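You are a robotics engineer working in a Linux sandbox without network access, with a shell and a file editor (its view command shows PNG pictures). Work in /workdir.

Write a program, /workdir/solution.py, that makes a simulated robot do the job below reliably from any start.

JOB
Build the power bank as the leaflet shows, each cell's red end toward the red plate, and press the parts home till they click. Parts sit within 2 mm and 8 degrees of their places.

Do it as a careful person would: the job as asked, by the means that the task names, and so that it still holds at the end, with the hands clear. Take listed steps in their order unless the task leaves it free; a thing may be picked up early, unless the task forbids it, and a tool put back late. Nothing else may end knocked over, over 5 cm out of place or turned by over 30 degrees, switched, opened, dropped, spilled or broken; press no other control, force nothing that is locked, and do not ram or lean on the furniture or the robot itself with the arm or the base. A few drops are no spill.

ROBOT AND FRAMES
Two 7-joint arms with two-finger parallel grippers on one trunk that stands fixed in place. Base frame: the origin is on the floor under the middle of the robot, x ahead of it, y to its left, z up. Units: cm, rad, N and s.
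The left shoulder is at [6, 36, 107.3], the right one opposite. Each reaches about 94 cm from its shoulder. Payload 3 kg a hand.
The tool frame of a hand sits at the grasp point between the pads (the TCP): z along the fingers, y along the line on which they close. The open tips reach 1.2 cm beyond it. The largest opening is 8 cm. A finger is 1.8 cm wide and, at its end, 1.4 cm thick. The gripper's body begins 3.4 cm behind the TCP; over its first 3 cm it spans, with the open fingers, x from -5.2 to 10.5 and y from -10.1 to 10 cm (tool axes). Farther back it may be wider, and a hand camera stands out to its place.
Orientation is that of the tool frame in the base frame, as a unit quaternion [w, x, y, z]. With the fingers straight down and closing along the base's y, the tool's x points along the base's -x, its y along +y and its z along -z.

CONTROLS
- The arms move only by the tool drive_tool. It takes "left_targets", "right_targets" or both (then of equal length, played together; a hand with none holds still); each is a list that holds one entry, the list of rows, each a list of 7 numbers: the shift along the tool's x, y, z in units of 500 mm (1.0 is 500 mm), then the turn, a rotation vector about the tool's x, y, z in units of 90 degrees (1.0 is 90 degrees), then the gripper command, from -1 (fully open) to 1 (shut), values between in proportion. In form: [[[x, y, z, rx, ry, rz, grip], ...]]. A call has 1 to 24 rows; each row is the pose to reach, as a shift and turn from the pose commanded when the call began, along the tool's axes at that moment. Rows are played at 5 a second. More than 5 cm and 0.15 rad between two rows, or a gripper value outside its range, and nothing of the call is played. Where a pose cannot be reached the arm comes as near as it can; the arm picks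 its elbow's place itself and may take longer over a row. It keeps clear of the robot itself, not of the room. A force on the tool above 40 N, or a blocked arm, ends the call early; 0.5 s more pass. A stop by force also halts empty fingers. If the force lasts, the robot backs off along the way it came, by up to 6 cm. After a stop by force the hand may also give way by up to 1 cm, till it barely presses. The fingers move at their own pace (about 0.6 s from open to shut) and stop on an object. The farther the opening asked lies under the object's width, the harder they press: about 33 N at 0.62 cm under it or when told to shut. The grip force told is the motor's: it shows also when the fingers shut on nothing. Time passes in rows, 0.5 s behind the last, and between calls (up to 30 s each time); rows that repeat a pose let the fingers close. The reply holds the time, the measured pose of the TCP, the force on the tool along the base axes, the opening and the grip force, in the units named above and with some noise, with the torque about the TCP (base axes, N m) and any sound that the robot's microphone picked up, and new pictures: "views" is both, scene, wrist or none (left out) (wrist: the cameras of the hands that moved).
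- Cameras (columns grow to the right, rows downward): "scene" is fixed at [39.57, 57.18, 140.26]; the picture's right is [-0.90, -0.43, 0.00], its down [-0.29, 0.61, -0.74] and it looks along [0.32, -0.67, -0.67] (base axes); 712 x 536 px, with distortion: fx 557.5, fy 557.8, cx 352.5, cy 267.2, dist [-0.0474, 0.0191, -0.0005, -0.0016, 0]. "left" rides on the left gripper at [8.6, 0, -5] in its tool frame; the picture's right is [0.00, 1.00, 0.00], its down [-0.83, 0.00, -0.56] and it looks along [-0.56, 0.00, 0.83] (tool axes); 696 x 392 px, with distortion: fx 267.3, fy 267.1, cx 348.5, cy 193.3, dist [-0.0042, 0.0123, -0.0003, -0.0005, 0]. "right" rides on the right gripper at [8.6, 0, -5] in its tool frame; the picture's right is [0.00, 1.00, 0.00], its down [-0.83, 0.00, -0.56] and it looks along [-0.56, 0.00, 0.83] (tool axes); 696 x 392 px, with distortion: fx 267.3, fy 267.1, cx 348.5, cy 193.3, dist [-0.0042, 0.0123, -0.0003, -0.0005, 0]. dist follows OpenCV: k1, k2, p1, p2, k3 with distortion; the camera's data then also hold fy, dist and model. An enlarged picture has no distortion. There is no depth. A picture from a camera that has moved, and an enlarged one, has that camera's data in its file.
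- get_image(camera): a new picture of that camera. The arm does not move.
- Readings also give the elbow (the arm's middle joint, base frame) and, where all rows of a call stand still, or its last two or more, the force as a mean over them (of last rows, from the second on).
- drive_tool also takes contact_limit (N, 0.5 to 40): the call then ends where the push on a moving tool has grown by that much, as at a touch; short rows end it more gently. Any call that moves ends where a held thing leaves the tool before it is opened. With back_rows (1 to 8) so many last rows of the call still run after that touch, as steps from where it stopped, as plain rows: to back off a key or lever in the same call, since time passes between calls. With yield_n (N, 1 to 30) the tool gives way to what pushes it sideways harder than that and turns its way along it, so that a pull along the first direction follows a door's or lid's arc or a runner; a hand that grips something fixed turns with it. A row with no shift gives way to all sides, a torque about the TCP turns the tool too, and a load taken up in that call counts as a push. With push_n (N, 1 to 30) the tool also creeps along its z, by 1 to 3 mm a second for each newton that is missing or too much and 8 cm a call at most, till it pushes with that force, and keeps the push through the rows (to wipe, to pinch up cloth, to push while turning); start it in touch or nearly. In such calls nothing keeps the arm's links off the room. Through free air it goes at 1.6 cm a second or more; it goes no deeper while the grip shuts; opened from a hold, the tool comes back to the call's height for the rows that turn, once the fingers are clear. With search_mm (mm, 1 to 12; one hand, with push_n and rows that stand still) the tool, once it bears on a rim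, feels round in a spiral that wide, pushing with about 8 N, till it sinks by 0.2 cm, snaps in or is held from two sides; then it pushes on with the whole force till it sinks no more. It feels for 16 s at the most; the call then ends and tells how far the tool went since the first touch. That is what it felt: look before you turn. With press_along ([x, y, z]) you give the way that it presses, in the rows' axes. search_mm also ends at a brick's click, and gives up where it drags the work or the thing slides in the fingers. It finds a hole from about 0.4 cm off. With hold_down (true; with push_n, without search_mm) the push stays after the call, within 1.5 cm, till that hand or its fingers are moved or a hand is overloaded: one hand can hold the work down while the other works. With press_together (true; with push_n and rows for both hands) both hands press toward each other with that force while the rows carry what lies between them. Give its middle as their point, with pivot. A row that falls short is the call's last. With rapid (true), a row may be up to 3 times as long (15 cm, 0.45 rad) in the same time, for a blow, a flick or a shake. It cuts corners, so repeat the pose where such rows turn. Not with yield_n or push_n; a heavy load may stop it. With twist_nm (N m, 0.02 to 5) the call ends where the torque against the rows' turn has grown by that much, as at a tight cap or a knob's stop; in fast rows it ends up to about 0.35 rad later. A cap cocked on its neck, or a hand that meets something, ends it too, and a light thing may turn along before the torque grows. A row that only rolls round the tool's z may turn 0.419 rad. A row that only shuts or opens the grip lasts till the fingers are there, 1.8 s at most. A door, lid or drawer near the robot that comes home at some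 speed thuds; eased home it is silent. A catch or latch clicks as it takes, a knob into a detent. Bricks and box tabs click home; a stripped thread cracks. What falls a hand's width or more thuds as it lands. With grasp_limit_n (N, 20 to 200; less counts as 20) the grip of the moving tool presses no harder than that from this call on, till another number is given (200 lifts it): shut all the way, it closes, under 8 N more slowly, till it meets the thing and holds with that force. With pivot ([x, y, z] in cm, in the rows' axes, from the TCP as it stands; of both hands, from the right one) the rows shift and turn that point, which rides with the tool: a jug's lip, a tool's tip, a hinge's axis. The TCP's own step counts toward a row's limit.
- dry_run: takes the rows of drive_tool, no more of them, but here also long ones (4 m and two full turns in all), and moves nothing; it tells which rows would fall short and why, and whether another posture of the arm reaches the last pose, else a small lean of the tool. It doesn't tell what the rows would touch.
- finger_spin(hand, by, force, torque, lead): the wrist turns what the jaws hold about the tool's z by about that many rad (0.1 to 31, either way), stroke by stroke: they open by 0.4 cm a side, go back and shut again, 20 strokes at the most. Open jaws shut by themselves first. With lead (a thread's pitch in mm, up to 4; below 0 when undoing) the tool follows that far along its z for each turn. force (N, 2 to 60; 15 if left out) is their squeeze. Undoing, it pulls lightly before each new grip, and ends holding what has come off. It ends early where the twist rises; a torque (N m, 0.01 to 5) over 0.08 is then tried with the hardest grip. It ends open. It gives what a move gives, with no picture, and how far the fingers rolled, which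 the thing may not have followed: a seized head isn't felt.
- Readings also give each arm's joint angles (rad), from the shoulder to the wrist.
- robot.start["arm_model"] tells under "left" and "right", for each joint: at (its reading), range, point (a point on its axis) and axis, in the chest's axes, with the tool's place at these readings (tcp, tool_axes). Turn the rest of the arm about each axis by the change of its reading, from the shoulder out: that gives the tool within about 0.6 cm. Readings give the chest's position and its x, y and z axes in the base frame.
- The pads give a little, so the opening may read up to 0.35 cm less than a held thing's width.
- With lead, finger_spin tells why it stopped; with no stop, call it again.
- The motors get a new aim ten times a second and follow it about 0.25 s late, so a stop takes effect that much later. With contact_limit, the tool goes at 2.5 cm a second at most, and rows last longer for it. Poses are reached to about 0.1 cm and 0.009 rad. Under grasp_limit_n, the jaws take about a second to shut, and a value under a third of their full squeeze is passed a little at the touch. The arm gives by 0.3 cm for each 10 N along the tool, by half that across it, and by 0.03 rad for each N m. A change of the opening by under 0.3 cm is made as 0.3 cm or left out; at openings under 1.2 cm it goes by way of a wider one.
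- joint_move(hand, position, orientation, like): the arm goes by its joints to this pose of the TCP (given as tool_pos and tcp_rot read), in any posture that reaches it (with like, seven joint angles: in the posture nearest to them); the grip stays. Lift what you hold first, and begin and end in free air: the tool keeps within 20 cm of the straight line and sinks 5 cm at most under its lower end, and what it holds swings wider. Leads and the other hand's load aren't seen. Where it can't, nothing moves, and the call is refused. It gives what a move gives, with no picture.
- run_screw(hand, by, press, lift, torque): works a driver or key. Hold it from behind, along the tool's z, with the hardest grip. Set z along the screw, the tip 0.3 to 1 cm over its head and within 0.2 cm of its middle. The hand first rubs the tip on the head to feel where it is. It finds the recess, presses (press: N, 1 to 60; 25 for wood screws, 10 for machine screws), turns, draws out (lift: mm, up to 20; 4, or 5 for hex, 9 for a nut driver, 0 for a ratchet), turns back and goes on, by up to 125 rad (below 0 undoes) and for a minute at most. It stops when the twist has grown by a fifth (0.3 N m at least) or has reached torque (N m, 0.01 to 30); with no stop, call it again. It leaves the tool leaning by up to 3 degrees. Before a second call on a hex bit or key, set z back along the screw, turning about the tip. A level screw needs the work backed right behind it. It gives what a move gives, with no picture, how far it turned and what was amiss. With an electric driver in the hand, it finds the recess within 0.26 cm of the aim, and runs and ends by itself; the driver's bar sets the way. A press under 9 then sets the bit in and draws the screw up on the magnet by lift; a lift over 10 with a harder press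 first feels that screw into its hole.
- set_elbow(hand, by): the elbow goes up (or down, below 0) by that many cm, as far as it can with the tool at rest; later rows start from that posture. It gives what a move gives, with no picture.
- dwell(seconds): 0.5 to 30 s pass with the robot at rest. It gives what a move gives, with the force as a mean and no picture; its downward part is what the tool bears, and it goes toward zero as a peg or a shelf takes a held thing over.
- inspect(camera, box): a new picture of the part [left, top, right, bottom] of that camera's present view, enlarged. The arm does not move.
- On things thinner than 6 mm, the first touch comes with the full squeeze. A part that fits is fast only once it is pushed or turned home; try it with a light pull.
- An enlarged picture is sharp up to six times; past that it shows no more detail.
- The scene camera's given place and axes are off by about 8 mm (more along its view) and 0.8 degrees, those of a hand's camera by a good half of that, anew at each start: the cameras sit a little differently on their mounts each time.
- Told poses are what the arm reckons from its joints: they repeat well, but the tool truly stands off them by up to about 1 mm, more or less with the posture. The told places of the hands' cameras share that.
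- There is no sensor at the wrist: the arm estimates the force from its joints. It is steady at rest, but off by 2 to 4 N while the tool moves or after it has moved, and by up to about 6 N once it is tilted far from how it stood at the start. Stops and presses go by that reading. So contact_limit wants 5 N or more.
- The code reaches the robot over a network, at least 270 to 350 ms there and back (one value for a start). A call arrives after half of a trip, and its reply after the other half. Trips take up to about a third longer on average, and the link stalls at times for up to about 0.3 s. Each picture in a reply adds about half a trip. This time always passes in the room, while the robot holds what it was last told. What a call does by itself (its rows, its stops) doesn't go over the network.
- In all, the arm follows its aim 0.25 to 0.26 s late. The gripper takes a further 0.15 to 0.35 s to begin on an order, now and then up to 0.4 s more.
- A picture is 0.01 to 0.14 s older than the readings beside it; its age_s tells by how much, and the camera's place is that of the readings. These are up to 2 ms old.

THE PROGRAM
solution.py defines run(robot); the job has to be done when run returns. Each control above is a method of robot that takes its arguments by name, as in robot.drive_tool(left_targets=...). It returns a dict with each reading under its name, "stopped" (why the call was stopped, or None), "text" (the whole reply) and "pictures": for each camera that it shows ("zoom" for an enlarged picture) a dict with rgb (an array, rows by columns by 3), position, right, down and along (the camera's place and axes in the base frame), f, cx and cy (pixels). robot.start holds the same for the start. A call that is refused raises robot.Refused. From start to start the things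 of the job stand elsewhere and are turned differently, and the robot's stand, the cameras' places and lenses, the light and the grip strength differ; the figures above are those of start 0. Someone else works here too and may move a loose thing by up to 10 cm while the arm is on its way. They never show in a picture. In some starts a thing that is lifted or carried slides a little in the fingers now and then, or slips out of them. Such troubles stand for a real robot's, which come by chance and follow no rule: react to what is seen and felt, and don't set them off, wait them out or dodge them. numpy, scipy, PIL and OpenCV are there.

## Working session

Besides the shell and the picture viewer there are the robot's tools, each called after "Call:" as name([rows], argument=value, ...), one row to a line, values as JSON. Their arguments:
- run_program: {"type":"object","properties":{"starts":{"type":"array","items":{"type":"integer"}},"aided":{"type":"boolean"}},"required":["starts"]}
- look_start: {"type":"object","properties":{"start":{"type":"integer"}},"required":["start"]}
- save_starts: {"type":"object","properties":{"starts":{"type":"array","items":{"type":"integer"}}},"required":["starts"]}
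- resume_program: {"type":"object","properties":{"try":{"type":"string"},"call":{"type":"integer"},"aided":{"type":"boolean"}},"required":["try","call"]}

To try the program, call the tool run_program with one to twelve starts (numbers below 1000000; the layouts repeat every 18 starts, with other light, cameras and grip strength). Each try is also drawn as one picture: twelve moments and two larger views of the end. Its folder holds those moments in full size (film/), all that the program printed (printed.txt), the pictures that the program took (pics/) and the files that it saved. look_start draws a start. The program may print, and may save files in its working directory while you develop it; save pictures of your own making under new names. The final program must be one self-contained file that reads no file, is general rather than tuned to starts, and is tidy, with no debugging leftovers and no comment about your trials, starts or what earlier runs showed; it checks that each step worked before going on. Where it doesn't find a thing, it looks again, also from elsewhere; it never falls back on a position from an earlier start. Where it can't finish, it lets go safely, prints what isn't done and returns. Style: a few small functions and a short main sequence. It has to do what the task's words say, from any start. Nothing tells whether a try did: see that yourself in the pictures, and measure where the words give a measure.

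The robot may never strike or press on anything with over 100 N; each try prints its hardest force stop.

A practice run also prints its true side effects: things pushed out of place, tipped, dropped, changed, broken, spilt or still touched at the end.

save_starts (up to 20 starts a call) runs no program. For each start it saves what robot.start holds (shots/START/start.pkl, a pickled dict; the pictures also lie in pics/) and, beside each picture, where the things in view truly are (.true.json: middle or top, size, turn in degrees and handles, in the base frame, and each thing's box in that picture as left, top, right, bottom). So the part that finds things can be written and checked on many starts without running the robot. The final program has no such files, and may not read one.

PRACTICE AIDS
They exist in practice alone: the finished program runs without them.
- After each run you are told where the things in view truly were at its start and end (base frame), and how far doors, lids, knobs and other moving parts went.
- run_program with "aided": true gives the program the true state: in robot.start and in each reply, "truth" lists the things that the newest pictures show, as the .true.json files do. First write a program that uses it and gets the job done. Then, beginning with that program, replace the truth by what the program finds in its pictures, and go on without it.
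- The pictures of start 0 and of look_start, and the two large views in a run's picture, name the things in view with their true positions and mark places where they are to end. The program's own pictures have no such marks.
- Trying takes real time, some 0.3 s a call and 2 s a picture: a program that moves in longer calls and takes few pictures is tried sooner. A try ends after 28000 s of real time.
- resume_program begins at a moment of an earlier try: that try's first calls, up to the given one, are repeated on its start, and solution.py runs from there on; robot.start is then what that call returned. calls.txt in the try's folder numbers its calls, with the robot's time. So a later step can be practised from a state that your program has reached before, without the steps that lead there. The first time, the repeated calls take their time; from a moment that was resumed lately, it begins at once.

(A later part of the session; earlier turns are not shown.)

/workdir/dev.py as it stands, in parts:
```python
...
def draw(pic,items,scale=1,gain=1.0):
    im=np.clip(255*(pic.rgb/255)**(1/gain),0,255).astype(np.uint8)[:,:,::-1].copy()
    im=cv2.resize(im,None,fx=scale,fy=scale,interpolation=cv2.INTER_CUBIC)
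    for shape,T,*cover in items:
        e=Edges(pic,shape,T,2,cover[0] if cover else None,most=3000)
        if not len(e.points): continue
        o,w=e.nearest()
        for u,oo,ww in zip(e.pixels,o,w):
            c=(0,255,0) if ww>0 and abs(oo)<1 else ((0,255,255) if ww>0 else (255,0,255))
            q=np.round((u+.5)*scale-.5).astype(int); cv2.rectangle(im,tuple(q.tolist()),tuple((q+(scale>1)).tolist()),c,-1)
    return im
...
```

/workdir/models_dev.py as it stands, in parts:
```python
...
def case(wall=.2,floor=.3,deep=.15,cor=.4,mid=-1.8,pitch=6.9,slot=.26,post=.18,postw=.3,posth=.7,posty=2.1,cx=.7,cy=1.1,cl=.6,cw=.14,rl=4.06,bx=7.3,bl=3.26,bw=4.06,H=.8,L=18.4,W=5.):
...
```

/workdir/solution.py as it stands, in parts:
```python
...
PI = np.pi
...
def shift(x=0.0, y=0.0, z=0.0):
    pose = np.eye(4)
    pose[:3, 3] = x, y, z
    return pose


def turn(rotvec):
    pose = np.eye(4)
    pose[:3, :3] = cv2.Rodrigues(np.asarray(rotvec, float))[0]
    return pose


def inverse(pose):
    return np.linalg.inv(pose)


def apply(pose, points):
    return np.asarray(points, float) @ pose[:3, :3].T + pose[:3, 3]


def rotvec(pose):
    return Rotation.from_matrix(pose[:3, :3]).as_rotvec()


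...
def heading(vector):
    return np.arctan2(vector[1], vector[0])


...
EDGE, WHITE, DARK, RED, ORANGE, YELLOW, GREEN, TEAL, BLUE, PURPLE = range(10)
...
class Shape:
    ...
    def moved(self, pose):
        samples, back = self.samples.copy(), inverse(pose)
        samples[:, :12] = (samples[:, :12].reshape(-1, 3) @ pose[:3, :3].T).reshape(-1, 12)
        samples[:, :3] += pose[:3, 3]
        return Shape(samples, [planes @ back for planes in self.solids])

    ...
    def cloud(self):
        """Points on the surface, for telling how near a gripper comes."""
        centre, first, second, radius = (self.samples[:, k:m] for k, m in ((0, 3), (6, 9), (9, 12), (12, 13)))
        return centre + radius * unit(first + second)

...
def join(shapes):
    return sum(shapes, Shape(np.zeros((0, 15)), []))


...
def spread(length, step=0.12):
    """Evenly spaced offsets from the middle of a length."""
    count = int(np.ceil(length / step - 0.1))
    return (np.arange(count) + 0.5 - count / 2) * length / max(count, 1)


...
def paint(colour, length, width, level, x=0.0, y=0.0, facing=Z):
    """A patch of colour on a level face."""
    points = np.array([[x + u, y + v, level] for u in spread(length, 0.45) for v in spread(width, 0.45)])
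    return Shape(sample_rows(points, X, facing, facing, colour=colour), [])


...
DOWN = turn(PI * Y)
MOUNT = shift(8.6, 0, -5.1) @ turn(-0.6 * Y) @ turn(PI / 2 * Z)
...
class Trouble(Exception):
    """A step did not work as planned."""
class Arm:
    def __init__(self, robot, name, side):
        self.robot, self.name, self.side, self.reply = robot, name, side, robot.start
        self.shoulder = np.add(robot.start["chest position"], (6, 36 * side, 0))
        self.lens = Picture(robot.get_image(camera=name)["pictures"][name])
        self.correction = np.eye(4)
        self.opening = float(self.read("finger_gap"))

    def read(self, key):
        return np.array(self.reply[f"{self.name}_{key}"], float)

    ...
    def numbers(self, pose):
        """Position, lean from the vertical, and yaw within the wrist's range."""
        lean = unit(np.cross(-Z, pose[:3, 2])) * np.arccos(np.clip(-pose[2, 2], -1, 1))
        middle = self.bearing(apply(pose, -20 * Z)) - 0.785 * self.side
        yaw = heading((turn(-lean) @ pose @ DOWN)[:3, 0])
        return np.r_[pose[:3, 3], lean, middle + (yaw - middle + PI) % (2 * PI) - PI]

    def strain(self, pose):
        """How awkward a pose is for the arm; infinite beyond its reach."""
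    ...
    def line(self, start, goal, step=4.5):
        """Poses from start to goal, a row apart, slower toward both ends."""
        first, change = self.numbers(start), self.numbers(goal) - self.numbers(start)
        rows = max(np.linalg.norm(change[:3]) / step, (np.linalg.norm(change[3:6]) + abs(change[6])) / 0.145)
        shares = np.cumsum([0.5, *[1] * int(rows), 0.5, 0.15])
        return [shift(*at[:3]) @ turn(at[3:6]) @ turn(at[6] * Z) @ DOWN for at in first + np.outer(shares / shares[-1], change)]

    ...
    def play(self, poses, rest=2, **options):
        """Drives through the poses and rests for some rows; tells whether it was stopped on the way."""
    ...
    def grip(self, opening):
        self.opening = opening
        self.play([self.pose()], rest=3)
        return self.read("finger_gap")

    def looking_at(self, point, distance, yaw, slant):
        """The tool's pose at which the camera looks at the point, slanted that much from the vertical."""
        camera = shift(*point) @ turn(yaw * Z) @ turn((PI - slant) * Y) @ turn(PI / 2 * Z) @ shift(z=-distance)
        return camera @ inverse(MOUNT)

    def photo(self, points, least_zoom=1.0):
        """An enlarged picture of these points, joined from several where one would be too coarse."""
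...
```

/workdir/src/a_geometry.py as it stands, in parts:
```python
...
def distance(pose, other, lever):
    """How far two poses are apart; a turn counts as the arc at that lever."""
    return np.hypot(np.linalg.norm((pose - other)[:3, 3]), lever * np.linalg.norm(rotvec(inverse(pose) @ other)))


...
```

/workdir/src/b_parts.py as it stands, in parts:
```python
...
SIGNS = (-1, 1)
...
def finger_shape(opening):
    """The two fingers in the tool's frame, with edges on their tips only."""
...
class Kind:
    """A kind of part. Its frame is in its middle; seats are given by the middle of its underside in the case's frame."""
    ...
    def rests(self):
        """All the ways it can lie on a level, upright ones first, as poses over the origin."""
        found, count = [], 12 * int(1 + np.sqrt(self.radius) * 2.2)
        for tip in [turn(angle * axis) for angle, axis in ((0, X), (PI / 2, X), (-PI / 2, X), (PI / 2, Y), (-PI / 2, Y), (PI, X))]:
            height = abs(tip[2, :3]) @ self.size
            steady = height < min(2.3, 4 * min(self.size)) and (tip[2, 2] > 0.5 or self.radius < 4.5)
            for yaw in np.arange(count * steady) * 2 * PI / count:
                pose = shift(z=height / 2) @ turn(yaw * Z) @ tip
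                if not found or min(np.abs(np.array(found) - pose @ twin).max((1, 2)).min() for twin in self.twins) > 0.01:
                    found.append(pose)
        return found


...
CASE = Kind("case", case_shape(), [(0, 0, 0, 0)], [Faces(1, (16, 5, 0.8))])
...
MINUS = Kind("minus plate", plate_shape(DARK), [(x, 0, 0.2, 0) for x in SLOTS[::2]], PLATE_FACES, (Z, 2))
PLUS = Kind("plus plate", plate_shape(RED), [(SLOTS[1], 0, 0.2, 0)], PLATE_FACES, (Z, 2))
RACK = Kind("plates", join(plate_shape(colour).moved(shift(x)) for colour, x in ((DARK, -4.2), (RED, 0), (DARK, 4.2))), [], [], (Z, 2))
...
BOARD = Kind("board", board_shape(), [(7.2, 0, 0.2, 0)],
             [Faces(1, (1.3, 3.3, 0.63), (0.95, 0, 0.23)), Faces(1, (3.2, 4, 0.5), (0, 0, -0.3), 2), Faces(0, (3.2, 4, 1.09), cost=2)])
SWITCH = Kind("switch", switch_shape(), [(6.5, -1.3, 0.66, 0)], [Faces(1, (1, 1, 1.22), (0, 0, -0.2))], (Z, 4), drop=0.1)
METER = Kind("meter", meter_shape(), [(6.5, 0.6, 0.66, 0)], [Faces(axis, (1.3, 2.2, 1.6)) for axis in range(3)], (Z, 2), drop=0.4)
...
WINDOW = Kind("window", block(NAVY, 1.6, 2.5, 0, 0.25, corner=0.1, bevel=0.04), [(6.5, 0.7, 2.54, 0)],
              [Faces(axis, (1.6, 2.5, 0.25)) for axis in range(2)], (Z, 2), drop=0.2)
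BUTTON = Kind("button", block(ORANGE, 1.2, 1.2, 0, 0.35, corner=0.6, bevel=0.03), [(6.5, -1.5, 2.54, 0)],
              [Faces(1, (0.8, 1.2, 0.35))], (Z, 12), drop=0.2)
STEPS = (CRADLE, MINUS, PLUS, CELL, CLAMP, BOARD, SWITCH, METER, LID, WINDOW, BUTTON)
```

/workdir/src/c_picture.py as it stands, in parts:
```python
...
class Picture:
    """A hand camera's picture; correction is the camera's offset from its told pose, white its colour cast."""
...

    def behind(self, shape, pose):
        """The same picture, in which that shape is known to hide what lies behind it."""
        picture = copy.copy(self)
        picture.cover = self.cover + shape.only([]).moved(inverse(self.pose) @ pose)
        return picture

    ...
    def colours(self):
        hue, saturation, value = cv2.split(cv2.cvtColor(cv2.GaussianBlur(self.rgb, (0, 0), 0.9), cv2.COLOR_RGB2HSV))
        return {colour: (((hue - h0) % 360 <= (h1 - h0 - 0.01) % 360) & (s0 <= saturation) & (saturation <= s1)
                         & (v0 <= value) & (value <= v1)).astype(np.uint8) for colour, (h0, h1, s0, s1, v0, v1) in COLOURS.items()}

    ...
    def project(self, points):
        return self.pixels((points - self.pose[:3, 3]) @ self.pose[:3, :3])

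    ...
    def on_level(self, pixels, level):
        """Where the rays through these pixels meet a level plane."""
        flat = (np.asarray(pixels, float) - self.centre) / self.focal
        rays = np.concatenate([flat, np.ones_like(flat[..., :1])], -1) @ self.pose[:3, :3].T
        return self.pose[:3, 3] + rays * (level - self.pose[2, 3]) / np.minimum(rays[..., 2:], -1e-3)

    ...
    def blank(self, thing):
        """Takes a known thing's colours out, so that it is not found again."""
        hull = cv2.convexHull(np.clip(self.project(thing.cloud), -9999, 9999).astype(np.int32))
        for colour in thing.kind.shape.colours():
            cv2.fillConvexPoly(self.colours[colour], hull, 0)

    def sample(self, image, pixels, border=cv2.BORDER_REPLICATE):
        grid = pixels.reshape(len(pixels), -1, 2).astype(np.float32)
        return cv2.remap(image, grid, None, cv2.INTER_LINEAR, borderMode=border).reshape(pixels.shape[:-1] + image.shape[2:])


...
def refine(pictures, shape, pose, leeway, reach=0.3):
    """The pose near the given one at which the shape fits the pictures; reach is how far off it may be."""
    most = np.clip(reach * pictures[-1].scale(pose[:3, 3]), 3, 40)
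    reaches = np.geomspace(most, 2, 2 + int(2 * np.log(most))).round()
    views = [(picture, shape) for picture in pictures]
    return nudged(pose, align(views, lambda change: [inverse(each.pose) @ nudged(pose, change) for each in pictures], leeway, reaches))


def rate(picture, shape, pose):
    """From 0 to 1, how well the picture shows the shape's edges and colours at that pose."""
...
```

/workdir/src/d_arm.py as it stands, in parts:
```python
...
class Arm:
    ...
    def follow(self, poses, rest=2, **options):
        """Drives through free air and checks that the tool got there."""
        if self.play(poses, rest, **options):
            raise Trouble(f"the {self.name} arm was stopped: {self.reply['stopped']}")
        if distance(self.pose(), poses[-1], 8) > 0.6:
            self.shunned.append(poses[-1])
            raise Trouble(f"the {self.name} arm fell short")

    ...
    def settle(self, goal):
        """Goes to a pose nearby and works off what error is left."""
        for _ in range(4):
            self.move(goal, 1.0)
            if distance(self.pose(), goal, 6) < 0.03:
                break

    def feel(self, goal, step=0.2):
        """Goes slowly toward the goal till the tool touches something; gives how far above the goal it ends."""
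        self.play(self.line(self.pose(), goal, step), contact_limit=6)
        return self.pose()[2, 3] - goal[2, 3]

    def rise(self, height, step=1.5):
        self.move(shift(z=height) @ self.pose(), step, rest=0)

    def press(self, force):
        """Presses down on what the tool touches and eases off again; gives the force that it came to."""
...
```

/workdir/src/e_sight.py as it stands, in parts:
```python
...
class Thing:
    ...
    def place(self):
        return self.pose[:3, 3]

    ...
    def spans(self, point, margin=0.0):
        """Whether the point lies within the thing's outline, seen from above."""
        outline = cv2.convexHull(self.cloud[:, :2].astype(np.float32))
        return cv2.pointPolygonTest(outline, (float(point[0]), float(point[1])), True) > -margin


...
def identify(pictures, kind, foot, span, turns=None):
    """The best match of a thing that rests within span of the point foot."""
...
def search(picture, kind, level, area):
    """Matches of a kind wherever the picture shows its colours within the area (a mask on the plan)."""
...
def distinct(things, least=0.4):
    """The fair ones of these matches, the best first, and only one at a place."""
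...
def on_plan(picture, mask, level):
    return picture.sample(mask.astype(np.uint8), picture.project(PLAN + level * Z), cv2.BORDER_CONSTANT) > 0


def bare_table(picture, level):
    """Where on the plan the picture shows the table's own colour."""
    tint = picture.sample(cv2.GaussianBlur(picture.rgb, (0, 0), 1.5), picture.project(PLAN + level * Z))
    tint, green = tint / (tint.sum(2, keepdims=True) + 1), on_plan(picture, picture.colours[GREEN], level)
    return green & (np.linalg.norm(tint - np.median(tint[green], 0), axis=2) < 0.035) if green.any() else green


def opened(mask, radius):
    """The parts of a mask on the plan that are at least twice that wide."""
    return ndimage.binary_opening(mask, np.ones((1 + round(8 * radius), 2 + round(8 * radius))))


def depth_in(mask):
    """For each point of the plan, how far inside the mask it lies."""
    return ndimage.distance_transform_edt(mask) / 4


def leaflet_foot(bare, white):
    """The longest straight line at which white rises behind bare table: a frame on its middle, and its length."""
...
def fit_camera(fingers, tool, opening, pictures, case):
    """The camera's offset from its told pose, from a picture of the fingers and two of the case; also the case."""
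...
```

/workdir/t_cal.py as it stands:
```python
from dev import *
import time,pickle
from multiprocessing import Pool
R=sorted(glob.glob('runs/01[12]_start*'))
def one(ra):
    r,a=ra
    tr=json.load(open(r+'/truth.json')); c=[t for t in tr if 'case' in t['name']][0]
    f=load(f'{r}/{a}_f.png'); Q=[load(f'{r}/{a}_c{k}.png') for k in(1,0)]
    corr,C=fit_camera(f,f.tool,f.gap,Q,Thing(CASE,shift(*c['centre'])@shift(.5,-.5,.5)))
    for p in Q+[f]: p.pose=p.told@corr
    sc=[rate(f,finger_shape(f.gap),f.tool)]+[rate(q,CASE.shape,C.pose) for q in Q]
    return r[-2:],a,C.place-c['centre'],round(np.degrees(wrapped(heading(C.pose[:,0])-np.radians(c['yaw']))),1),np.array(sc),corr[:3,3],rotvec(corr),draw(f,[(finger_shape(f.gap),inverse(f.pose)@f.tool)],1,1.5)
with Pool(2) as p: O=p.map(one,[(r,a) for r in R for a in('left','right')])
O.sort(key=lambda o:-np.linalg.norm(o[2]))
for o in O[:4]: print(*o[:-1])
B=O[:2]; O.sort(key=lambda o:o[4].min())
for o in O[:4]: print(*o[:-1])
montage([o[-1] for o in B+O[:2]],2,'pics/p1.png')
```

View /workdir/pics/p1.png

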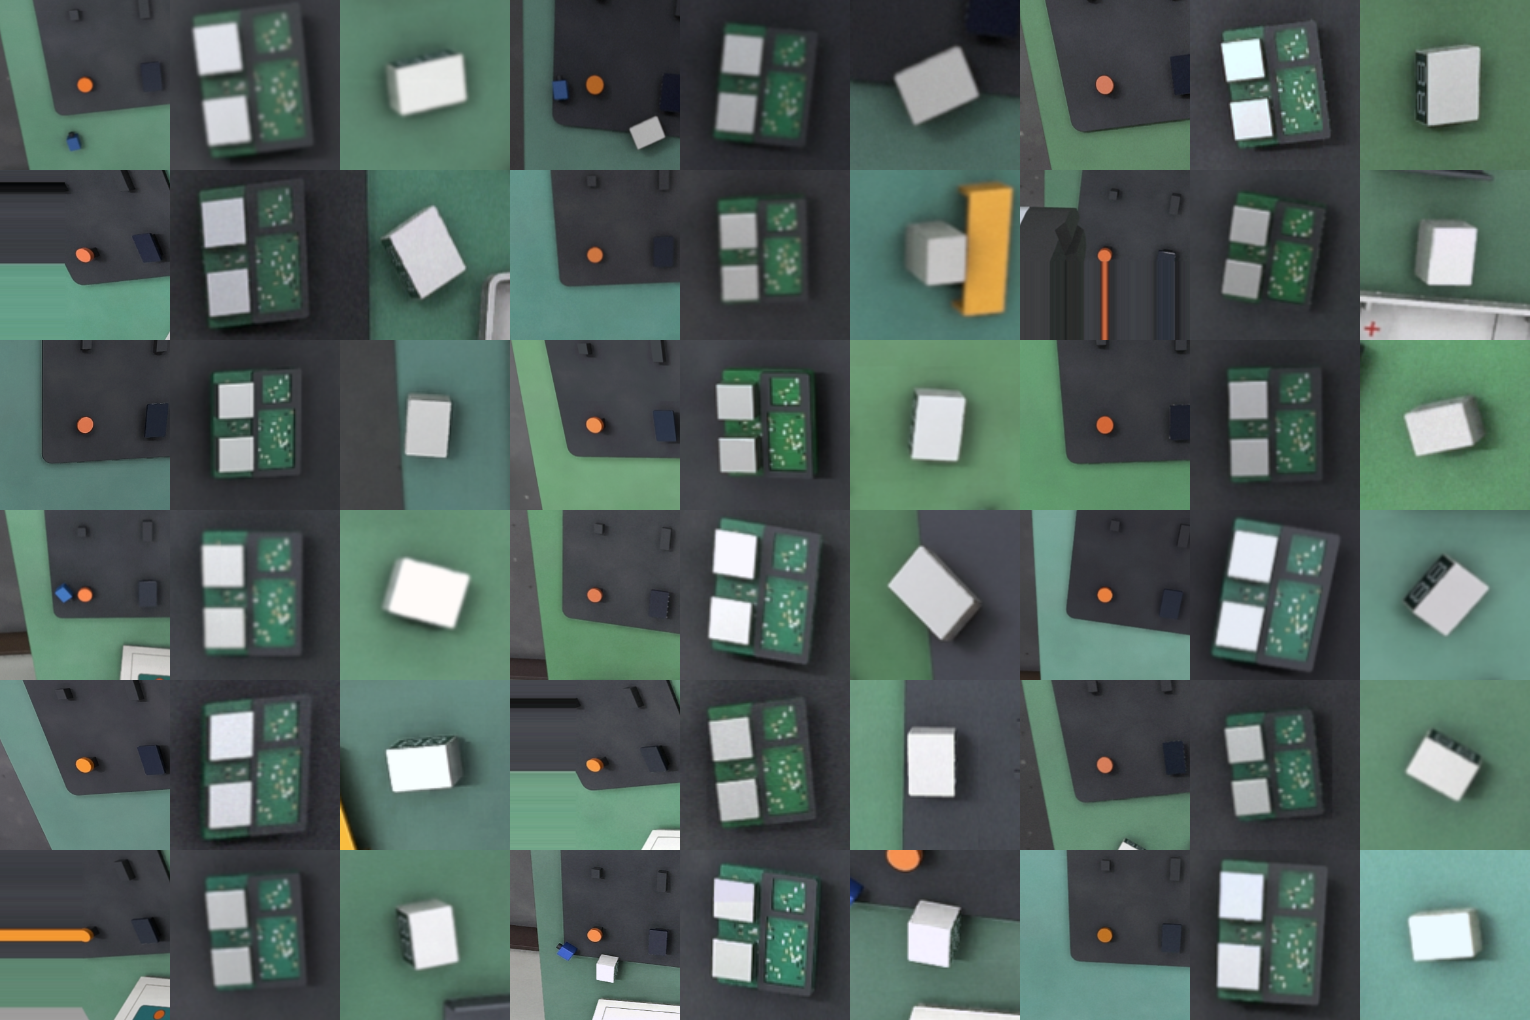

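```bash
cd /workdir && sed -i 's/e=Edges(pic,shape,T,2,cover\[0\] if cover else None,most=3000)/e=Edges(pic,shape,T,2,most=3000)/' dev.py && python3 t_cal.py
```

```text
41 left [-0.073  0.333  0.093] -0.3 [0.737 0.655 0.683] [ 0.602  0.033 -0.519] [-0.004  0.014  0.001]
45 left [-0.098  0.209  0.173] 0.2 [0.735 0.651 0.645] [-0.033  0.01  -0.059] [0.015 0.008 0.003]
53 left [-0.078  0.222  0.017] -0.3 [0.765 0.653 0.678] [-0.463  0.201  0.443] [-0.002  0.009 -0.004]
55 left [-0.082  0.15   0.102] 0.1 [0.816 0.607 0.673] [-0.177 -0.475 -0.228] [0.001 0.007 0.006]
39 right [ 0.076 -0.044  0.015] 1.2 [0.723 0.499 0.554] [-0.204  0.279  0.042] [-0.004 -0.    -0.005]
55 left [-0.082  0.15   0.102] 0.1 [0.816 0.607 0.673] [-0.177 -0.475 -0.228] [0.001 0.007 0.006]
40 left [ 0.01  -0.028  0.078] -0.2 [0.739 0.623 0.702] [ 0.305  0.073 -0.684] [0.    0.005 0.003]
45 left [-0.098  0.209  0.173] 0.2 [0.735 0.651 0.645] [-0.033  0.01  -0.059] [0.015 0.008 0.003]
```

```bash
cd /workdir && cat > src/f_plan.py <<'EOF'


# ---------------------------------------------------------------- planning a grasp

PLAY = 0.6  # how much wider than a part the fingers open
BODY = [(-2.0, 2.0, 0, 10.6, -6, -3.15, 0.3), (-3.6, 3.6, 0, 10.8, -12, -4.3, 1.2), (-7, 7, 0, 7, -26, -11, 0.3),
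        (-5.55, 0, 0, 2.2, -8.7, -3.95, 0.3), (6.9, 9.4, 0, 2.2, -8.7, -4.45, 0.3), (0, 11.3, 0, 2.2, -9, -6.1, 1.0)]


@dataclass
class Move:
    """How an arm takes a thing (grasp: the tool's pose in the thing's frame) and how far above its goal it lets go."""
    cost: float
    arm: Arm
    thing: Thing
    grasp: np.ndarray
    width: float
    goal: np.ndarray
    drop: float


def hand_gaps(points, width):
    """How far points in the tool's frame are from the hand while it opens from that width."""
    x, y, z, side = points[..., 0], abs(points[..., 1]), points[..., 2], (width + PLAY) / 2
    fingers = [(-0.88, 0.88, width / 2, side + 1.44, -4, 1.2, 0.4), (-1, 1, width / 2, side + 2, -4, -0.6, 0),
               (-1.1, 1.1, width / 2, side + 2.6, -4, -1.4, 0)]
    gaps = np.inf
    for x0, x1, y0, y1, z0, z1, rounding in fingers + BODY:
        dx, dy, dz = (np.maximum(abs(v - (low + high) / 2) - (high - low) / 2 + inset, 0)
                      for v, low, high, inset in ((x, x0, x1, rounding), (y, y0, y1, 0), (z, z0, z1, rounding)))
        gaps = np.minimum(gaps, np.maximum(np.sqrt(dx * dx + dz * dz) - rounding, 0) ** 2 + dy * dy)
    return np.sqrt(gaps)


def clearances(tool, offsets, width, obstacles):
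    """The hand's gap to the obstacles (up to 0.3) when it is shifted by each of these offsets along its own axes."""
    points = apply(inverse(tool), obstacles).astype(np.float32)
    middle = (offsets.max(0) + offsets.min(0)) / 2
    points = points[hand_gaps(points - middle, width) < 0.3 + np.linalg.norm(offsets - middle, axis=1).max()]
    gaps = np.full(len(offsets), 0.3)
    for part in (points[::29], points[::5], points):
        free = gaps > 0.04
        gaps[free] = hand_gaps(part - offsets[free, None].astype(np.float32), width).min(1, initial=0.3)
    return gaps


def tightness(gaps):
    return np.where(gaps > 0.04, 0.3 / np.maximum(gaps, 0.04) - 1, np.inf)


def awkwardness(arm, tools):
    """The cost of working at each of these poses just above the table."""
    pitch, sideways, down = tools[..., 2, :3].T
    steep = (-0.52 < pitch) & (pitch < 0.76) & (abs(sideways) < 0.35) & (down < 0)
    return np.where(steep, arm.strain(tools) + 3 * pitch ** 2 + 0.5 * abs(pitch) + 10 * abs(sideways), np.inf)


def approaches(kind):
    """Every way to point the tool at a pair of the kind's faces, as (faces, the tool's turn against them, its pose)."""
    found = {}
    for faces, twin, flip, lean in itertools.product(kind.faces, kind.twins, (0, PI), np.arange(48) * PI / 24):
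        way = turn(PI / 2 * (Z, 0 * Z, X)[faces.axis]) @ DOWN @ turn(flip * Z) @ turn(lean * Y)
        pose = twin @ shift(*faces.middle) @ way
        found.setdefault((faces.size, *np.round(pose, 3).ravel()), (faces, way, pose))
    return list(found.values())


def holds(faces, way):
    """Offsets of the tool from the middle of the faces, and how poor the hold is at each."""
    ticks = [spread(length, 0.05) if axis != faces.axis else [0.0] for axis, length in enumerate(faces.size)]
    points = np.stack(np.meshgrid(*ticks), -1).reshape(-1, 3) @ way[:3, :3]
    top = points[abs(points[:, 0]) < 0.5, 2].min() - 0.025
    offsets = np.array([(x, 0, top + depth - 1.2) for x in (0, -0.3, 0.3, -0.7, 0.7, -1.2, 1.2)
                        for depth in (0.15, 0.22, 0.3, 0.4, 0.5, 0.65, 0.8, 1.0, 1.2, 1.4)])
    x, _, z = (points - offsets[:, None]).T
    touched = (np.hypot(np.maximum(abs(x) - 0.48, 0), np.maximum(z - 0.8, 0)) < 0.4) & (z > -0.5)
    count = touched.sum(0) + 1e-9
    lever = abs(points[:, 0] @ touched / count + faces.middle @ way[:3, 0])
    return offsets, np.where(count > 50, 400 / count + 2 * lever + abs(offsets[:, 0]), np.inf)


def plan_move(arms, thing, goals, obstacles, most_drop):
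    """The cheapest move that brings the thing to one of the goals, given as (cost, pose), or None."""
    ways, goal_costs, goals = approaches(thing.kind), *map(np.array, zip(*goals))
    drops, options, picks, best = np.linspace(0, most_drop, 1 + round(most_drop / 0.1)), [], {}, None
    for arm in arms:
        costs = awkwardness(arm, thing.pose @ np.array([pose for _, _, pose in ways]))
        for number in np.flatnonzero(costs < np.inf):
            total = costs[number] + ways[number][0].cost + goal_costs + awkwardness(arm, goals @ ways[number][2])
            options += [(total[k], arm, number, goals[k]) for k in np.argsort(total)[:8] if total[k] < np.inf]
    for cost, arm, number, goal in sorted(options, key=lambda option: option[0])[:1500]:
        faces, way, pose = ways[number]
        width, limit = faces.size[faces.axis], (best.cost - 0.2 if best else np.inf) - cost
        if limit < 0.4:
            break
        if number not in picks:
            offsets, poorness = holds(faces, way)
            own = thing.cloud[abs(apply(inverse(pose), thing.kind.cloud)[:, 1]) > width / 2 + 0.05]
            picks[number] = offsets, poorness + tightness(clearances(thing.pose @ pose, offsets, width, np.vstack([obstacles, own])))
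        offsets, costs = (each[picks[number][1] < limit] for each in picks[number])
        if len(offsets):
            lifted = offsets[:, None] + drops[:, None] * (goal @ pose)[2, :3]
            gaps = clearances(goal @ pose, lifted.reshape(-1, 3), width, obstacles).reshape(len(offsets), -1)
            costs = costs[:, None] + 4 * drops + tightness(gaps)
            k, m = divmod(costs.argmin(), len(drops))
            if costs[k, m] < limit:
                best = Move(cost + costs[k, m], arm, thing, pose @ shift(*offsets[k]), width, goal, drops[m])
    return best


def set_downs(kind, spots):
    """Goals for laying a part on free spots: best upright, or so nearly that it tips upright, else top toward the robot."""
    leans = [(0, turn(0 * X))] + [(cost, turn(k * steps * PI / 24 * axis)) for axis in (X, Y, Z) for k in SIGNS
                                  for cost, steps in ((1, 2), (2.5, 3), (7, 4))]
    goals = []
    for rest, twin, (cost, lean) in itertools.product(kind.rests, kind.twins[:4], leans):
        pose = rest @ twin @ lean
        pose[2, 3] = abs(pose[2, :3]) @ kind.size / 2
        goals += [(cost + 20 * (1 - rest[2, 2]) + 3 * rest[0, 2], shift(*spot) @ pose) for spot in spots]
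    return goals
EOF
cat > src/g_bench.py <<'EOF'


# ---------------------------------------------------------------- the bench

class Bench:
    """What is known of the table, the assembly and the loose parts, and the looks that keep it up to date."""

    def __init__(self, robot):
        self.robot, self.arms = robot, [Arm(robot, "left", 1), Arm(robot, "right", -1)]
        self.level, self.surveys = 74.0, 0  # a usual table's height, till it is measured
        self.case, self.fitted, self.candidates, self.racked = None, [], {}, []
        self.bare, self.ground, self.leaflet = None, None, np.zeros((0, 3))

    def assembly(self):
        return [self.case] + [Thing(kind, self.case.pose @ seat) for kind, seat in self.fitted]

    def assembly_shape(self):
        return CASE.shape + join(kind.shape.moved(seat) for kind, seat in self.fitted)

    def missing(self, kind):
        return len(kind.seats) - sum(each is kind for each, _ in self.fitted)

    def loose(self):
        return [thing for kind, things in self.candidates.items() for thing in things[:self.missing(kind)]]

    def obstacles(self, but=None):
        return np.vstack([self.ground] + [thing.cloud for thing in self.assembly() + self.loose() if thing is not but])

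    def free_spots(self, thing):
        """Up to three places on bare table where both arms have room to work."""
        room = depth_in(self.bare | (np.linalg.norm((PLAN - thing.place)[..., :2], axis=2) < 0))
        for other in self.assembly() + self.loose():
            for point in other.cloud[::97] if other is not thing else []:
                room = np.minimum(room, np.linalg.norm((PLAN - point)[..., :2], axis=2))
        merit = np.where(room > thing.kind.radius + 1, np.minimum(room, 6) - 0.12 * np.linalg.norm(PLAN - (54, 0, 0), axis=2), -np.inf)
        spots = []
        while len(spots) < 3 and merit.max() > -np.inf:
            spots.append(PLAN[divmod(merit.argmax(), merit.shape[1])])
            merit[np.linalg.norm(PLAN - spots[-1], axis=2) < 10] = -np.inf
        return [spot + self.level * Z for spot in spots]

    def clear_of_leaflet(self, tool):
        return hand_gaps(apply(inverse(tool), self.leaflet), 8).min(initial=1) > 0.1

    def travel(self, arm, goal, rest=4):
        """Brings an arm to a pose above the table, round the leaflet, with the other arm out of its way."""
        for other in self.arms:
            if other is not arm and goal is not arm.home and distance(other.pose(), other.home, 10) > 2:
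                self.travel(other, other.home, rest=0)
        start = arm.pose()
        for back in range(0, 16, 2):
            ends = [shift(-back, 0, max(self.level + 7 + back - pose[2, 3], 0)) @ pose for pose in (start, goal)]
            if all(map(self.clear_of_leaflet, arm.line(*ends))):
                break
        legs = [leg for leg in itertools.pairwise([start, *ends, goal]) if distance(*leg, 10) > 1e-6]
        arm.follow([pose for leg in legs for pose in arm.line(*leg)], rest)

    def overview(self):
        """Pictures of the whole table, from other places each time."""
        pictures, self.surveys = [], self.surveys + 1
        ahead, aside = 4 * np.sin(np.array([2.0, 1.3]) * (self.surveys - 2))
        for arm, (x, slant) in itertools.product(self.arms, ((52, 0.18), (76, 0.38))):
            self.travel(arm, looking_at((x + ahead, (19 + aside) * arm.side, self.level), 39, 0, slant))
            arm.lens.pose = arm.pose() @ MOUNT
            pictures.append(arm.photo(arm.lens.on_level([[100, 10], [596, 280]], self.level), 2.5))
        return pictures

    def find_case(self, pictures):
        found = [thing for picture in pictures for thing in search(picture, self.assembly_kind(), self.level, PLAN[..., 2] == 0)]
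        if not distinct(found):
            raise Trouble("the case was not found")
        self.case = Thing(CASE, max(found).pose @ shift(z=(CASE.size[2] - max(found).kind.size[2]) / 2))

    def assembly_kind(self):
        return Kind("assembly", self.assembly_shape(), [], [])

    def calibrate(self):
        """Finds how each hand camera sits on its mount and tints its pictures, with the case as the target."""
        self.find_case(self.overview())
        for arm in self.arms[::-1]:
            pictures = []
            for away in (36, 20):
                self.travel(arm, self.viewpoints(arm, self.case.place, away, [0.0])[0], rest=6)
                pictures.insert(0, arm.photo(np.vstack([self.case.cloud + 1.5 * k for k in SIGNS])))
            arm.grip(2.5)
            opening = arm.grip(2.5)
            fingers = arm.photo(apply(arm.pose(), finger_shape(opening).cloud()))
            arm.opening = 8.0
            arm.correction, self.case = fit_camera(fingers, arm.pose(), opening, pictures, self.case)
            if self.case.score < 0.45:
                raise Trouble(f"the {arm.name} camera could not be calibrated")
            floor = pictures[0].sample(pictures[0].rgb, pictures[0].project(apply(self.case.pose, paint(WHITE, 16, 3, -0.1).cloud())))
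            arm.white = arm.white * np.median(floor / floor.mean(1, keepdims=True), 0)
        self.level = self.case.place[2] - CASE.size[2] / 2

    def survey(self):
        """Maps the table and finds the assembly and all parts that are still to be fitted."""
        pictures = self.overview()
        area = self.map_table(pictures)
        self.find_case([Picture.fresh(picture) for picture in pictures])
        for picture, thing in itertools.product(pictures, self.assembly()[1:]):
            picture.blank(thing)
        found = {kind: distinct(thing for picture in pictures for thing in search(picture, kind, self.level + STANDS.get(kind, 0), area))
                 for kind in sorted((RACK, *STEPS), key=lambda kind: -kind.radius) if self.missing(kind) or kind is RACK and not self.racked}
        for rack in found.pop(RACK, [])[:1]:
            self.racked = [Thing(kind, rack.pose @ shift(x)) for kind, x in ((MINUS, -4.2), (PLUS, 0), (MINUS, 4.2))]
        self.candidates = {kind: distinct(things + [thing for thing in self.racked if thing.kind is kind]) for kind, things in found.items()}

    def map_table(self, pictures):
        """Notes where the table is bare and how high mats and leaflet stand; gives the area in which parts can lie."""
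        self.bare = np.any([bare_table(picture, self.level) for picture in pictures], 0)
        foot, length = leaflet_foot(self.bare, np.any([on_plan(each, each.colours[WHITE], self.level) for each in pictures], 0))
        behind, along, _ = np.moveaxis(apply(inverse(foot), PLAN), 2, 0)
        leaflet = (0 < behind) & (behind < 14) & (abs(along) < length / 2 + 1)
        mats = ~self.bare & (depth_in(depth_in(~self.bare) < 4.5) < 6)
        ground = PLAN + (self.level + np.where(leaflet, 1.9 * behind, 0.4 * mats))[..., None] * Z
        self.ground, self.leaflet = ground.reshape(-1, 3), ground[::4, ::4][leaflet[::4, ::4]]
        outline = cv2.convexHull(cv2.findNonZero(opened(self.bare, 1).astype(np.uint8)))
        table = cv2.fillConvexPoly(np.zeros(mats.shape, np.uint8), outline, 1) > 0
        return table & ~((behind > 0) & (abs(along) < length / 2 + 1 + behind / 2))

    def viewpoints(self, arm, point, away, sides=(-0.8, 0.8)):
        """Easy poses from which the camera looks at the point, turned about that much from the arm's own direction."""
        turns, slants = np.reshape(np.meshgrid(spread(2 * PI, 0.2), (0.45, 0.6, 0.8, 0.95)), (2, -1))
        tools = np.array([looking_at(point, away, heading(point - arm.shoulder) + yaw, slant) for yaw, slant in zip(turns, slants)])
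        costs = np.where([self.clear_of_leaflet(tool) for tool in tools], arm.strain(tools) + 4 * abs(slants - 0.6), np.inf)
        chosen = []
        for side in sides:
            if costs.min() == np.inf:
                raise Trouble(f"the {arm.name} camera cannot get near enough")
            chosen.append((costs + abs(turns - side)).argmin())
            costs = costs + 20 * np.maximum(1 - abs(turns - turns[chosen[-1]]), 0)
        return sorted(tools[chosen], key=lambda tool: abs(arm.numbers(tool)[6] - arm.numbers(arm.pose())[6]))

    def look(self, arm, thing, margin=2.5):
        """Two close pictures of a thing from different sides."""
        pictures, arm.opening = [], 8.0
        for tool in self.viewpoints(arm, thing.place, 16 + thing.kind.radius / 2):
            self.travel(arm, tool)
            pictures.append(arm.photo(around(thing.cloud, margin)))
        return pictures

    def track_case(self, pictures, leeway, reach=0.3):
        """Updates the case's pose from close pictures of the assembly."""
        shape = self.assembly_shape()
        pose = refine(pictures, shape, self.case.pose, leeway, reach)
        if rate(pictures[-1], shape, pose) < 0.4:
            raise Trouble("the case is not where it was")
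        self.case.pose = pose


def around(points, margin):
    return np.vstack([points[::7] + margin * k * axis for k in SIGNS for axis in (X, Y)])
EOF
cat > src/h_work.py <<'EOF'


# ---------------------------------------------------------------- handling

IN_HAND = (0.1, 0.1, 0.03, 0.03, 0.03, 0.03)
ON_TABLE = (0.2, 0.2, 0.03, 0.002, 0.002, 0.03)
PRESS_FORCE = 30


def examine(bench, thing):
    """Takes a close look at a candidate and corrects its pose; strikes it off if it is not there."""
    arm = min(bench.arms, key=lambda arm: np.linalg.norm(thing.place - arm.shoulder) + 0.1 * distance(arm.pose(), thing.pose, 0))
    pictures, kind = bench.look(arm, thing), thing.kind
    foot, as_seen = thing.place * (1, 1, 0) + bench.level * Z, shift(*-thing.place) @ thing.pose
    best = identify(pictures, kind, thing.place, 1.0, [as_seen])
    for height, views in itertools.product((STANDS.get(kind, 0), 0.4, 0, 1.1, 2), (pictures, pictures[::-1])):
        if best.score < 0.55 or (kind in (METER, SWITCH) and height == 0):
            best = max(best, identify(views, kind, foot + height * Z, 2.0))
    thing.pose, thing.score = best.pose, best.score
    if best.score < 0.5:
        strike_off(bench, thing)
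    return best.score >= 0.5


def strike_off(bench, thing):
    thing.score = 0.0
    bench.candidates[thing.kind].remove(thing)


def next_thing(bench, kind):
    """The part to take next: one of that kind, unless another lies in it or in the case."""
    for _ in range(3):
        things = bench.candidates[kind][:1]
        things = [other for under in [bench.case] + things for other in bench.loose()
                  if other.kind.radius < under.kind.radius and under.spans(other.place)] + things
        if things and examine(bench, things[0]):
            return things[0]
    raise Trouble(f"no {kind.name} was found")


def pick(bench, move):
    arm, thing = move.arm, move.thing
    arm.opening = min(move.width + 2.5, 8)
    bench.travel(arm, shift(z=2.5) @ thing.pose @ move.grasp)
    seen = match([arm.photo(around(thing.cloud, 1))], thing.kind, thing.pose, ON_TABLE)
    if seen.score < 0.35:
        raise Trouble(f"the {thing.kind.name} is not where it was")
    thing.pose, arm.opening = seen.pose, move.width + PLAY
    tool = thing.pose @ move.grasp
    arm.settle(shift(z=1.8) @ tool)
    if arm.feel(tool, 0.3) > 0.15:
        arm.shunned.append(tool)
        raise Trouble(f"something is in the way of the {thing.kind.name}")
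    arm.settle(tool)
    move.grasp = inverse(thing.pose) @ arm.pose()
    arm.grip(0)
    check_hold(move)
    arm.rise(2, 0.6)


def check_hold(move):
    if abs(move.arm.read("finger_gap") - move.width + 0.1) > 0.3:
        raise Trouble(f"the {move.thing.kind.name} is not in the hand")


def sight_held(move):
    """Measures anew how the part sits in the hand; gives a picture in which it counts as a cover."""
    arm, kind = move.arm, move.thing.kind
    check_hold(move)
    held = Thing(kind, arm.pose() @ inverse(move.grasp))
    picture = arm.photo(np.vstack([around(held.cloud, 0.5), around(apply(move.goal, kind.cloud), 2)]))
    held = match([picture], kind, held.pose, IN_HAND, 0.2)
    if held.score < 0.35:
        raise Trouble(f"the {kind.name} has slipped")
    move.grasp = inverse(held.pose) @ arm.pose()
    return picture.behind(kind.shape, held.pose)


def insert(bench, move):
    """Lines the held part up over its seat by sight and lowers it in."""
    arm, seat = move.arm, inverse(bench.case.pose) @ move.goal
    goal = Thing(move.thing.kind, move.goal)
    entry = max(point[2] for thing in bench.assembly() for point in thing.cloud[::3] if goal.spans(point, 0.2)) - goal.cloud[:, 2].min()
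    entry = max(entry, move.drop) + 0.25

    def tool_at(height):
        return shift(z=height) @ bench.case.pose @ seat @ move.grasp

    bench.travel(arm, tool_at(entry + 2.5))
    pictures = [sight_held(move)]
    bench.track_case(pictures, ON_TABLE)
    for _ in range(3):
        arm.move(tool_at(entry), 1.0, rest=4)
        pictures.append(sight_held(move))
        bench.track_case(pictures[-1:], ON_TABLE, 0.15)
        arm.settle(tool_at(entry))
        if arm.feel(tool_at(move.drop)) < 0.15:
            return
    raise Trouble(f"the {goal.kind.name} does not go into its seat")


def release(move):
    move.arm.grip(move.width + PLAY)
    move.arm.rise(3)


def lay_down(bench, move, goal):
    bench.travel(move.arm, shift(z=1.5) @ goal @ move.grasp, rest=2)
    move.arm.feel(goal @ move.grasp)
    move.thing.pose = goal


def bring(bench, kind, seat):
    """Moves one part: into the seat if one grasp can do that, else to a free spot. Gives the arm if it is in the seat."""
    thing = next_thing(bench, kind)
    obstacles, goals = bench.obstacles(thing), [(0, bench.case.pose @ seat @ twin) for twin in kind.twins]
    direct = thing.kind is kind and plan_move(bench.arms, thing, goals, obstacles, kind.drop)
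    move = direct or plan_move(bench.arms, thing, set_downs(thing.kind, bench.free_spots(thing)), obstacles, 0.3)
    if not move:
        raise Trouble(f"there is no room to take the {thing.kind.name}")
    pick(bench, move)
    try:
        if direct:
            insert(bench, move)
            thing.pose = bench.case.pose @ seat
        else:
            lay_down(bench, move, shift(z=move.drop + 0.05) @ move.goal)
            check_hold(move)
    except Trouble:
        if abs(move.arm.read("finger_gap") - move.width) < 0.4:
            lay_down(bench, move, thing.pose)
        raise
    finally:
        release(move)
    return direct and move


def seated(bench, arm, kind, seat, tolerance):
    """Whether two close pictures show a part of that kind in the seat."""
    pictures = bench.look(arm, Thing(kind, bench.case.pose @ seat))
    bench.fitted.append((kind, seat))
    try:
        bench.track_case(pictures, ON_TABLE)
    finally:
        bench.fitted.pop()
    pictures = [picture.behind(bench.assembly_shape(), bench.case.pose) for picture in pictures]
    seen = match(pictures, kind, bench.case.pose @ seat, FREE, 0.2)
    return seen.score > 0.4 and distance(seen.pose, bench.case.pose @ seat, kind.radius / 2) < tolerance


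def press_home(bench, kind, seat):
    """Presses on the part with the shut fingers."""
    top = bench.case.pose @ seat @ shift(z=kind.size[2] / 2 + 1.2)
    arm, tool = min(((arm, top @ turn(yaw * Z) @ DOWN) for arm in bench.arms for yaw in (0, PI)),
                    key=lambda pair: pair[0].strain(pair[1]) + 0.02 * distance(pair[0].pose(), pair[1], 5))
    arm.opening = 0.0
    bench.travel(arm, shift(z=1) @ tool, rest=2)
    arm.feel(shift(z=-0.5) @ tool)
    arm.press(PRESS_FORCE)
    arm.rise(3)
    return arm


def fit_part(bench, kind, seat):
    for _ in range(5):
        if move := bring(bench, kind, seat):
            if seated(bench, move.arm, kind, seat, 0.35) and seated(bench, press_home(bench, kind, seat), kind, seat, 0.15):
                strike_off(bench, move.thing)
                bench.fitted.append((kind, seat))
                return
    raise Trouble(f"the {kind.name} is not in its seat")


def persist(bench, step, *arguments):
    """Does a step; after a trouble it lifts the hands, looks over the table again and tries anew."""
    for attempt in range(6):
        try:
            if attempt and step is fit_part:
                bench.survey()
            return step(bench, *arguments)
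        except (Trouble, bench.robot.Refused) as trouble:
            print(f"Trying again: {trouble}")
            for arm in bench.arms:
                arm.play(arm.line(arm.pose(), shift(z=max(bench.level + 8 - arm.pose()[2, 3], 0)) @ arm.pose(), 1.5))
                arm.opening = 8.0
    raise Trouble("too many tries")


def run(robot):
    bench = Bench(robot)
    try:
        persist(bench, Bench.calibrate)
        persist(bench, Bench.survey)
        for kind in STEPS:
            for seat in kind.seats:
                persist(bench, fit_part, kind, seat)
        print("The power bank is built.")
    except Trouble:
        print("Not done: " + ", ".join(f"{bench.missing(kind)} x {kind.name}" for kind in STEPS if bench.missing(kind)))
    for arm in bench.arms:
        bench.travel(arm, arm.home)
EOF
python3 - <<'EOF'
def sub(f,a,b,n=1):
    s=open(f).read(); assert a in s,(f,a); open(f,'w').write(s.replace(a,b,n))
open('/workdir/src/b_parts.py','a').write('STANDS = {RACK: 0.4, BOARD: 1.1, WINDOW: 1.1, BUTTON: 1.1}  # how high their holders carry them\n')
sub('/workdir/src/b_parts.py','height < min(2.3, 4 * min(self.size))','height < min(2.9, 4 * min(self.size))')
sub('/workdir/src/c_picture.py','''    def behind(self''','''    def fresh(self):
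        """A copy with colours of its own."""
        picture = copy.copy(self)
        picture.colours = copy.deepcopy(self.colours)
        return picture

    def behind(self''')
EOF
cat > devtail.py <<'EOF'

# ======== dev instrumentation
import json,time,sys,pickle,os
np.set_printoptions(precision=2,suppress=True,linewidth=200)
_G=dict(n=0,t0=time.time(),sim=0,truth=[],bench=None,depth=0)
def log(*a): print(f"[{_G['sim']:.0f}|{time.time()-_G['t0']:.0f}]",*a,flush=True)
class _Rob:
    def __init__(s,r): s.r=r; s.start=r.start; s.Refused=r.Refused; s.n=0
    def __getattr__(s,k):
        def f(**kw):
            s.n+=1; _G['call']=s.n
            rep=getattr(s.r,k)(**kw)
            _G['sim']=rep.get('time_s',_G['sim'])
            if rep.get('truth'): _G['truth']=rep['truth']
            if k not in('inspect','get_image'):
                ex={q:v for q,v in rep.items() if q not in s.start and q not in('text','stopped','pictures','truth') and 'joints allow' not in q}
                ln=[l for l in rep['text'].split('\n') if l.split(':')[0] not in rep]
                if ex or rep['stopped'] or ln: log('   REPLY',s.n,rep['stopped'],ex,ln)
            return rep
        return f
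def _err(a,b):
    d=inverse(a)@b; return f"d={d[:3,3]} r={np.degrees(rotvec(d)).round(1)}"
_photo=Arm.photo
def _ph(self,*a,**k):
    p=_photo(self,*a,**k); _G['n']+=1; p.id=_G['n']; T=p.told
    cv2.imwrite(f'p{p.id:03}.png',np.clip(p.rgb*self.white+.5,0,255).astype(np.uint8)[:,:,::-1])
    json.dump(dict(position=T[:3,3].tolist(),right=T[:3,0].tolist(),down=T[:3,1].tolist(),along=T[:3,2].tolist(),f=p.focal,cx=p.centre[0],cy=p.centre[1],tool=self.pose().tolist(),gap=float(self.read('finger_gap')),corr=self.correction.tolist(),white=np.array(self.white).tolist(),truth=_G['truth'],call=_G['call']),open(f'p{p.id:03}.json','w'))
    return p
Arm.photo=_ph
def _rec(tag,pics,kind,before,after,score):
    b=_G['bench']
    with open('fits.jsonl','a') as f: f.write(json.dumps(dict(tag=tag,pics=[p.id for p in pics],kind=kind,before=before.tolist(),pose=after.tolist(),score=float(score),case=b.case.pose.tolist(),fitted=[(k.name,s.tolist()) for k,s in b.fitted]))+'\n')
    c=[t['centre'] for t in _G['truth'] if np.linalg.norm(np.array(t['centre'])-after[:3,3])<1 and kind.split()[0] in t['name']]
    log(f"  {tag} {kind} p{[p.id for p in pics]} s={score:.2f} dw={(after-before)[:3,3]} r={np.degrees(rotvec(inverse(before)@after)).round(1)}",f"true_err={after[:3,3]-c[0]}" if c else '')
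_match=match
def match(pictures,kind,pose,*a,**k):
    t=_match(pictures,kind,pose,*a,**k); who=sys._getframe(1).f_code.co_name
    if who not in('identify',): _rec(who,pictures,kind.name,pose,t.pose,t.score)
    return t
_track=Bench.track_case
def _tc(self,pictures,*a,**k):
    b=self.case.pose
    try: return _track(self,pictures,*a,**k)
    finally: _rec('track',pictures,'case',b,self.case.pose,rate(pictures[-1],self.assembly_shape(),self.case.pose))
Bench.track_case=_tc
_look=Bench.look
def _lk(self,*a,**k):
    _G['look']=_look(self,*a,**k); return _G['look']
Bench.look=_lk
_examine=examine
def examine(bench,thing,*a):
    b=thing.pose; s=thing.score; ok=_examine(bench,thing,*a); _rec(f'examine({s:.2f}) up={thing.pose[2,:3]}',_G['look'],thing.kind.name,b,thing.pose,thing.score); return ok
_plan=plan_move
def plan_move(arms,thing,*a):
    t=time.time(); m=_plan(arms,thing,*a)
    if m:
        A,B=thing.pose@m.grasp,m.goal@m.grasp
        log(f"  plan {thing.kind.name} at {thing.place} {m.arm.name} cost={m.cost:.1f} w={m.width} g={m.grasp[:3,3]} pitch={np.degrees(np.arcsin([A[2,0],B[2,0]])).round()} drop={m.drop:.1f} goal={m.goal[:3,3]} up={m.goal[2,2]:.2f} ({time.time()-t:.1f}s)")
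    else: log(f"  plan {thing.kind.name} at {thing.place} none ({time.time()-t:.1f}s)")
    return m
_feel=Arm.feel
def _fl(self,goal,*a,**k):
    e0=(self.pose()-goal)[:3,3]; r=_feel(self,goal,*a,**k); log(f"  feel {sys._getframe(1).f_code.co_name} #{_G['call']} from {e0} end {(self.pose()-goal)[:3,3]} r={np.degrees(rotvec(inverse(goal)@self.pose())).round(1)} F={self.read('contact_force')} gap={self.read('finger_gap')}"); return r
Arm.feel=_fl
_press=Arm.press
def _pr(self,*a):
    p=self.pose(); r=_press(self,*a); log(f"  press #{_G['call']} -> {r} moved {(self.pose()-p)[:3,3]}"); return r
Arm.press=_pr
_survey=Bench.survey
def _sv(self):
    _survey(self); log('SURVEY p',_G['n'],'level',round(self.level,2),'case',self.case.place,' | '.join(k.name+' '+' '.join(f'{t.score:.2f}@{t.place[0]:.0f},{t.place[1]:.0f}' for t in v[:self.missing(k)+1]) for k,v in self.candidates.items()))
Bench.survey=_sv
_fit=fit_part
def fit_part(bench,kind,seat):
    log('PART',kind.name,len(bench.fitted),'call',_G['call'])
    if len(bench.fitted)>=STOP or time.time()-_G['t0']>LIMIT: raise SystemError('dev stop')
    return _fit(bench,kind,seat)
_init=Bench.__init__
def _in(self,r): _init(self,r); _G['bench']=self
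Bench.__init__=_in
_run=run
def run(robot):
    try: _run(_Rob(robot))
    except SystemError as e: log(e)
    log('END fitted',len(_G['bench'].fitted))
EOF
cat > build.sh <<'EOF'
#!/bin/bash
# build.sh [final | STOP LIMIT]
cd /workdir
if [ "$1" = final ]; then cat src/[a-z]_*.py > solution.py; else (cat src/[a-z]_*.py devtail.py; echo "STOP=${1:-99}; LIMIT=${2:-1500}"; cat <<'X'
import builtins
def print(*a,**k):
    with open('log.txt','a') as f: builtins.print(*a,file=f)
    if 'END' in ' '.join(map(str,a)): builtins.print(*a)
X
) > solution.py; fi
python3 -c "import solution" && wc -l solution.py
EOF
chmod +x build.sh; ./build.sh 99 700
```

```text
1401 solution.py
```

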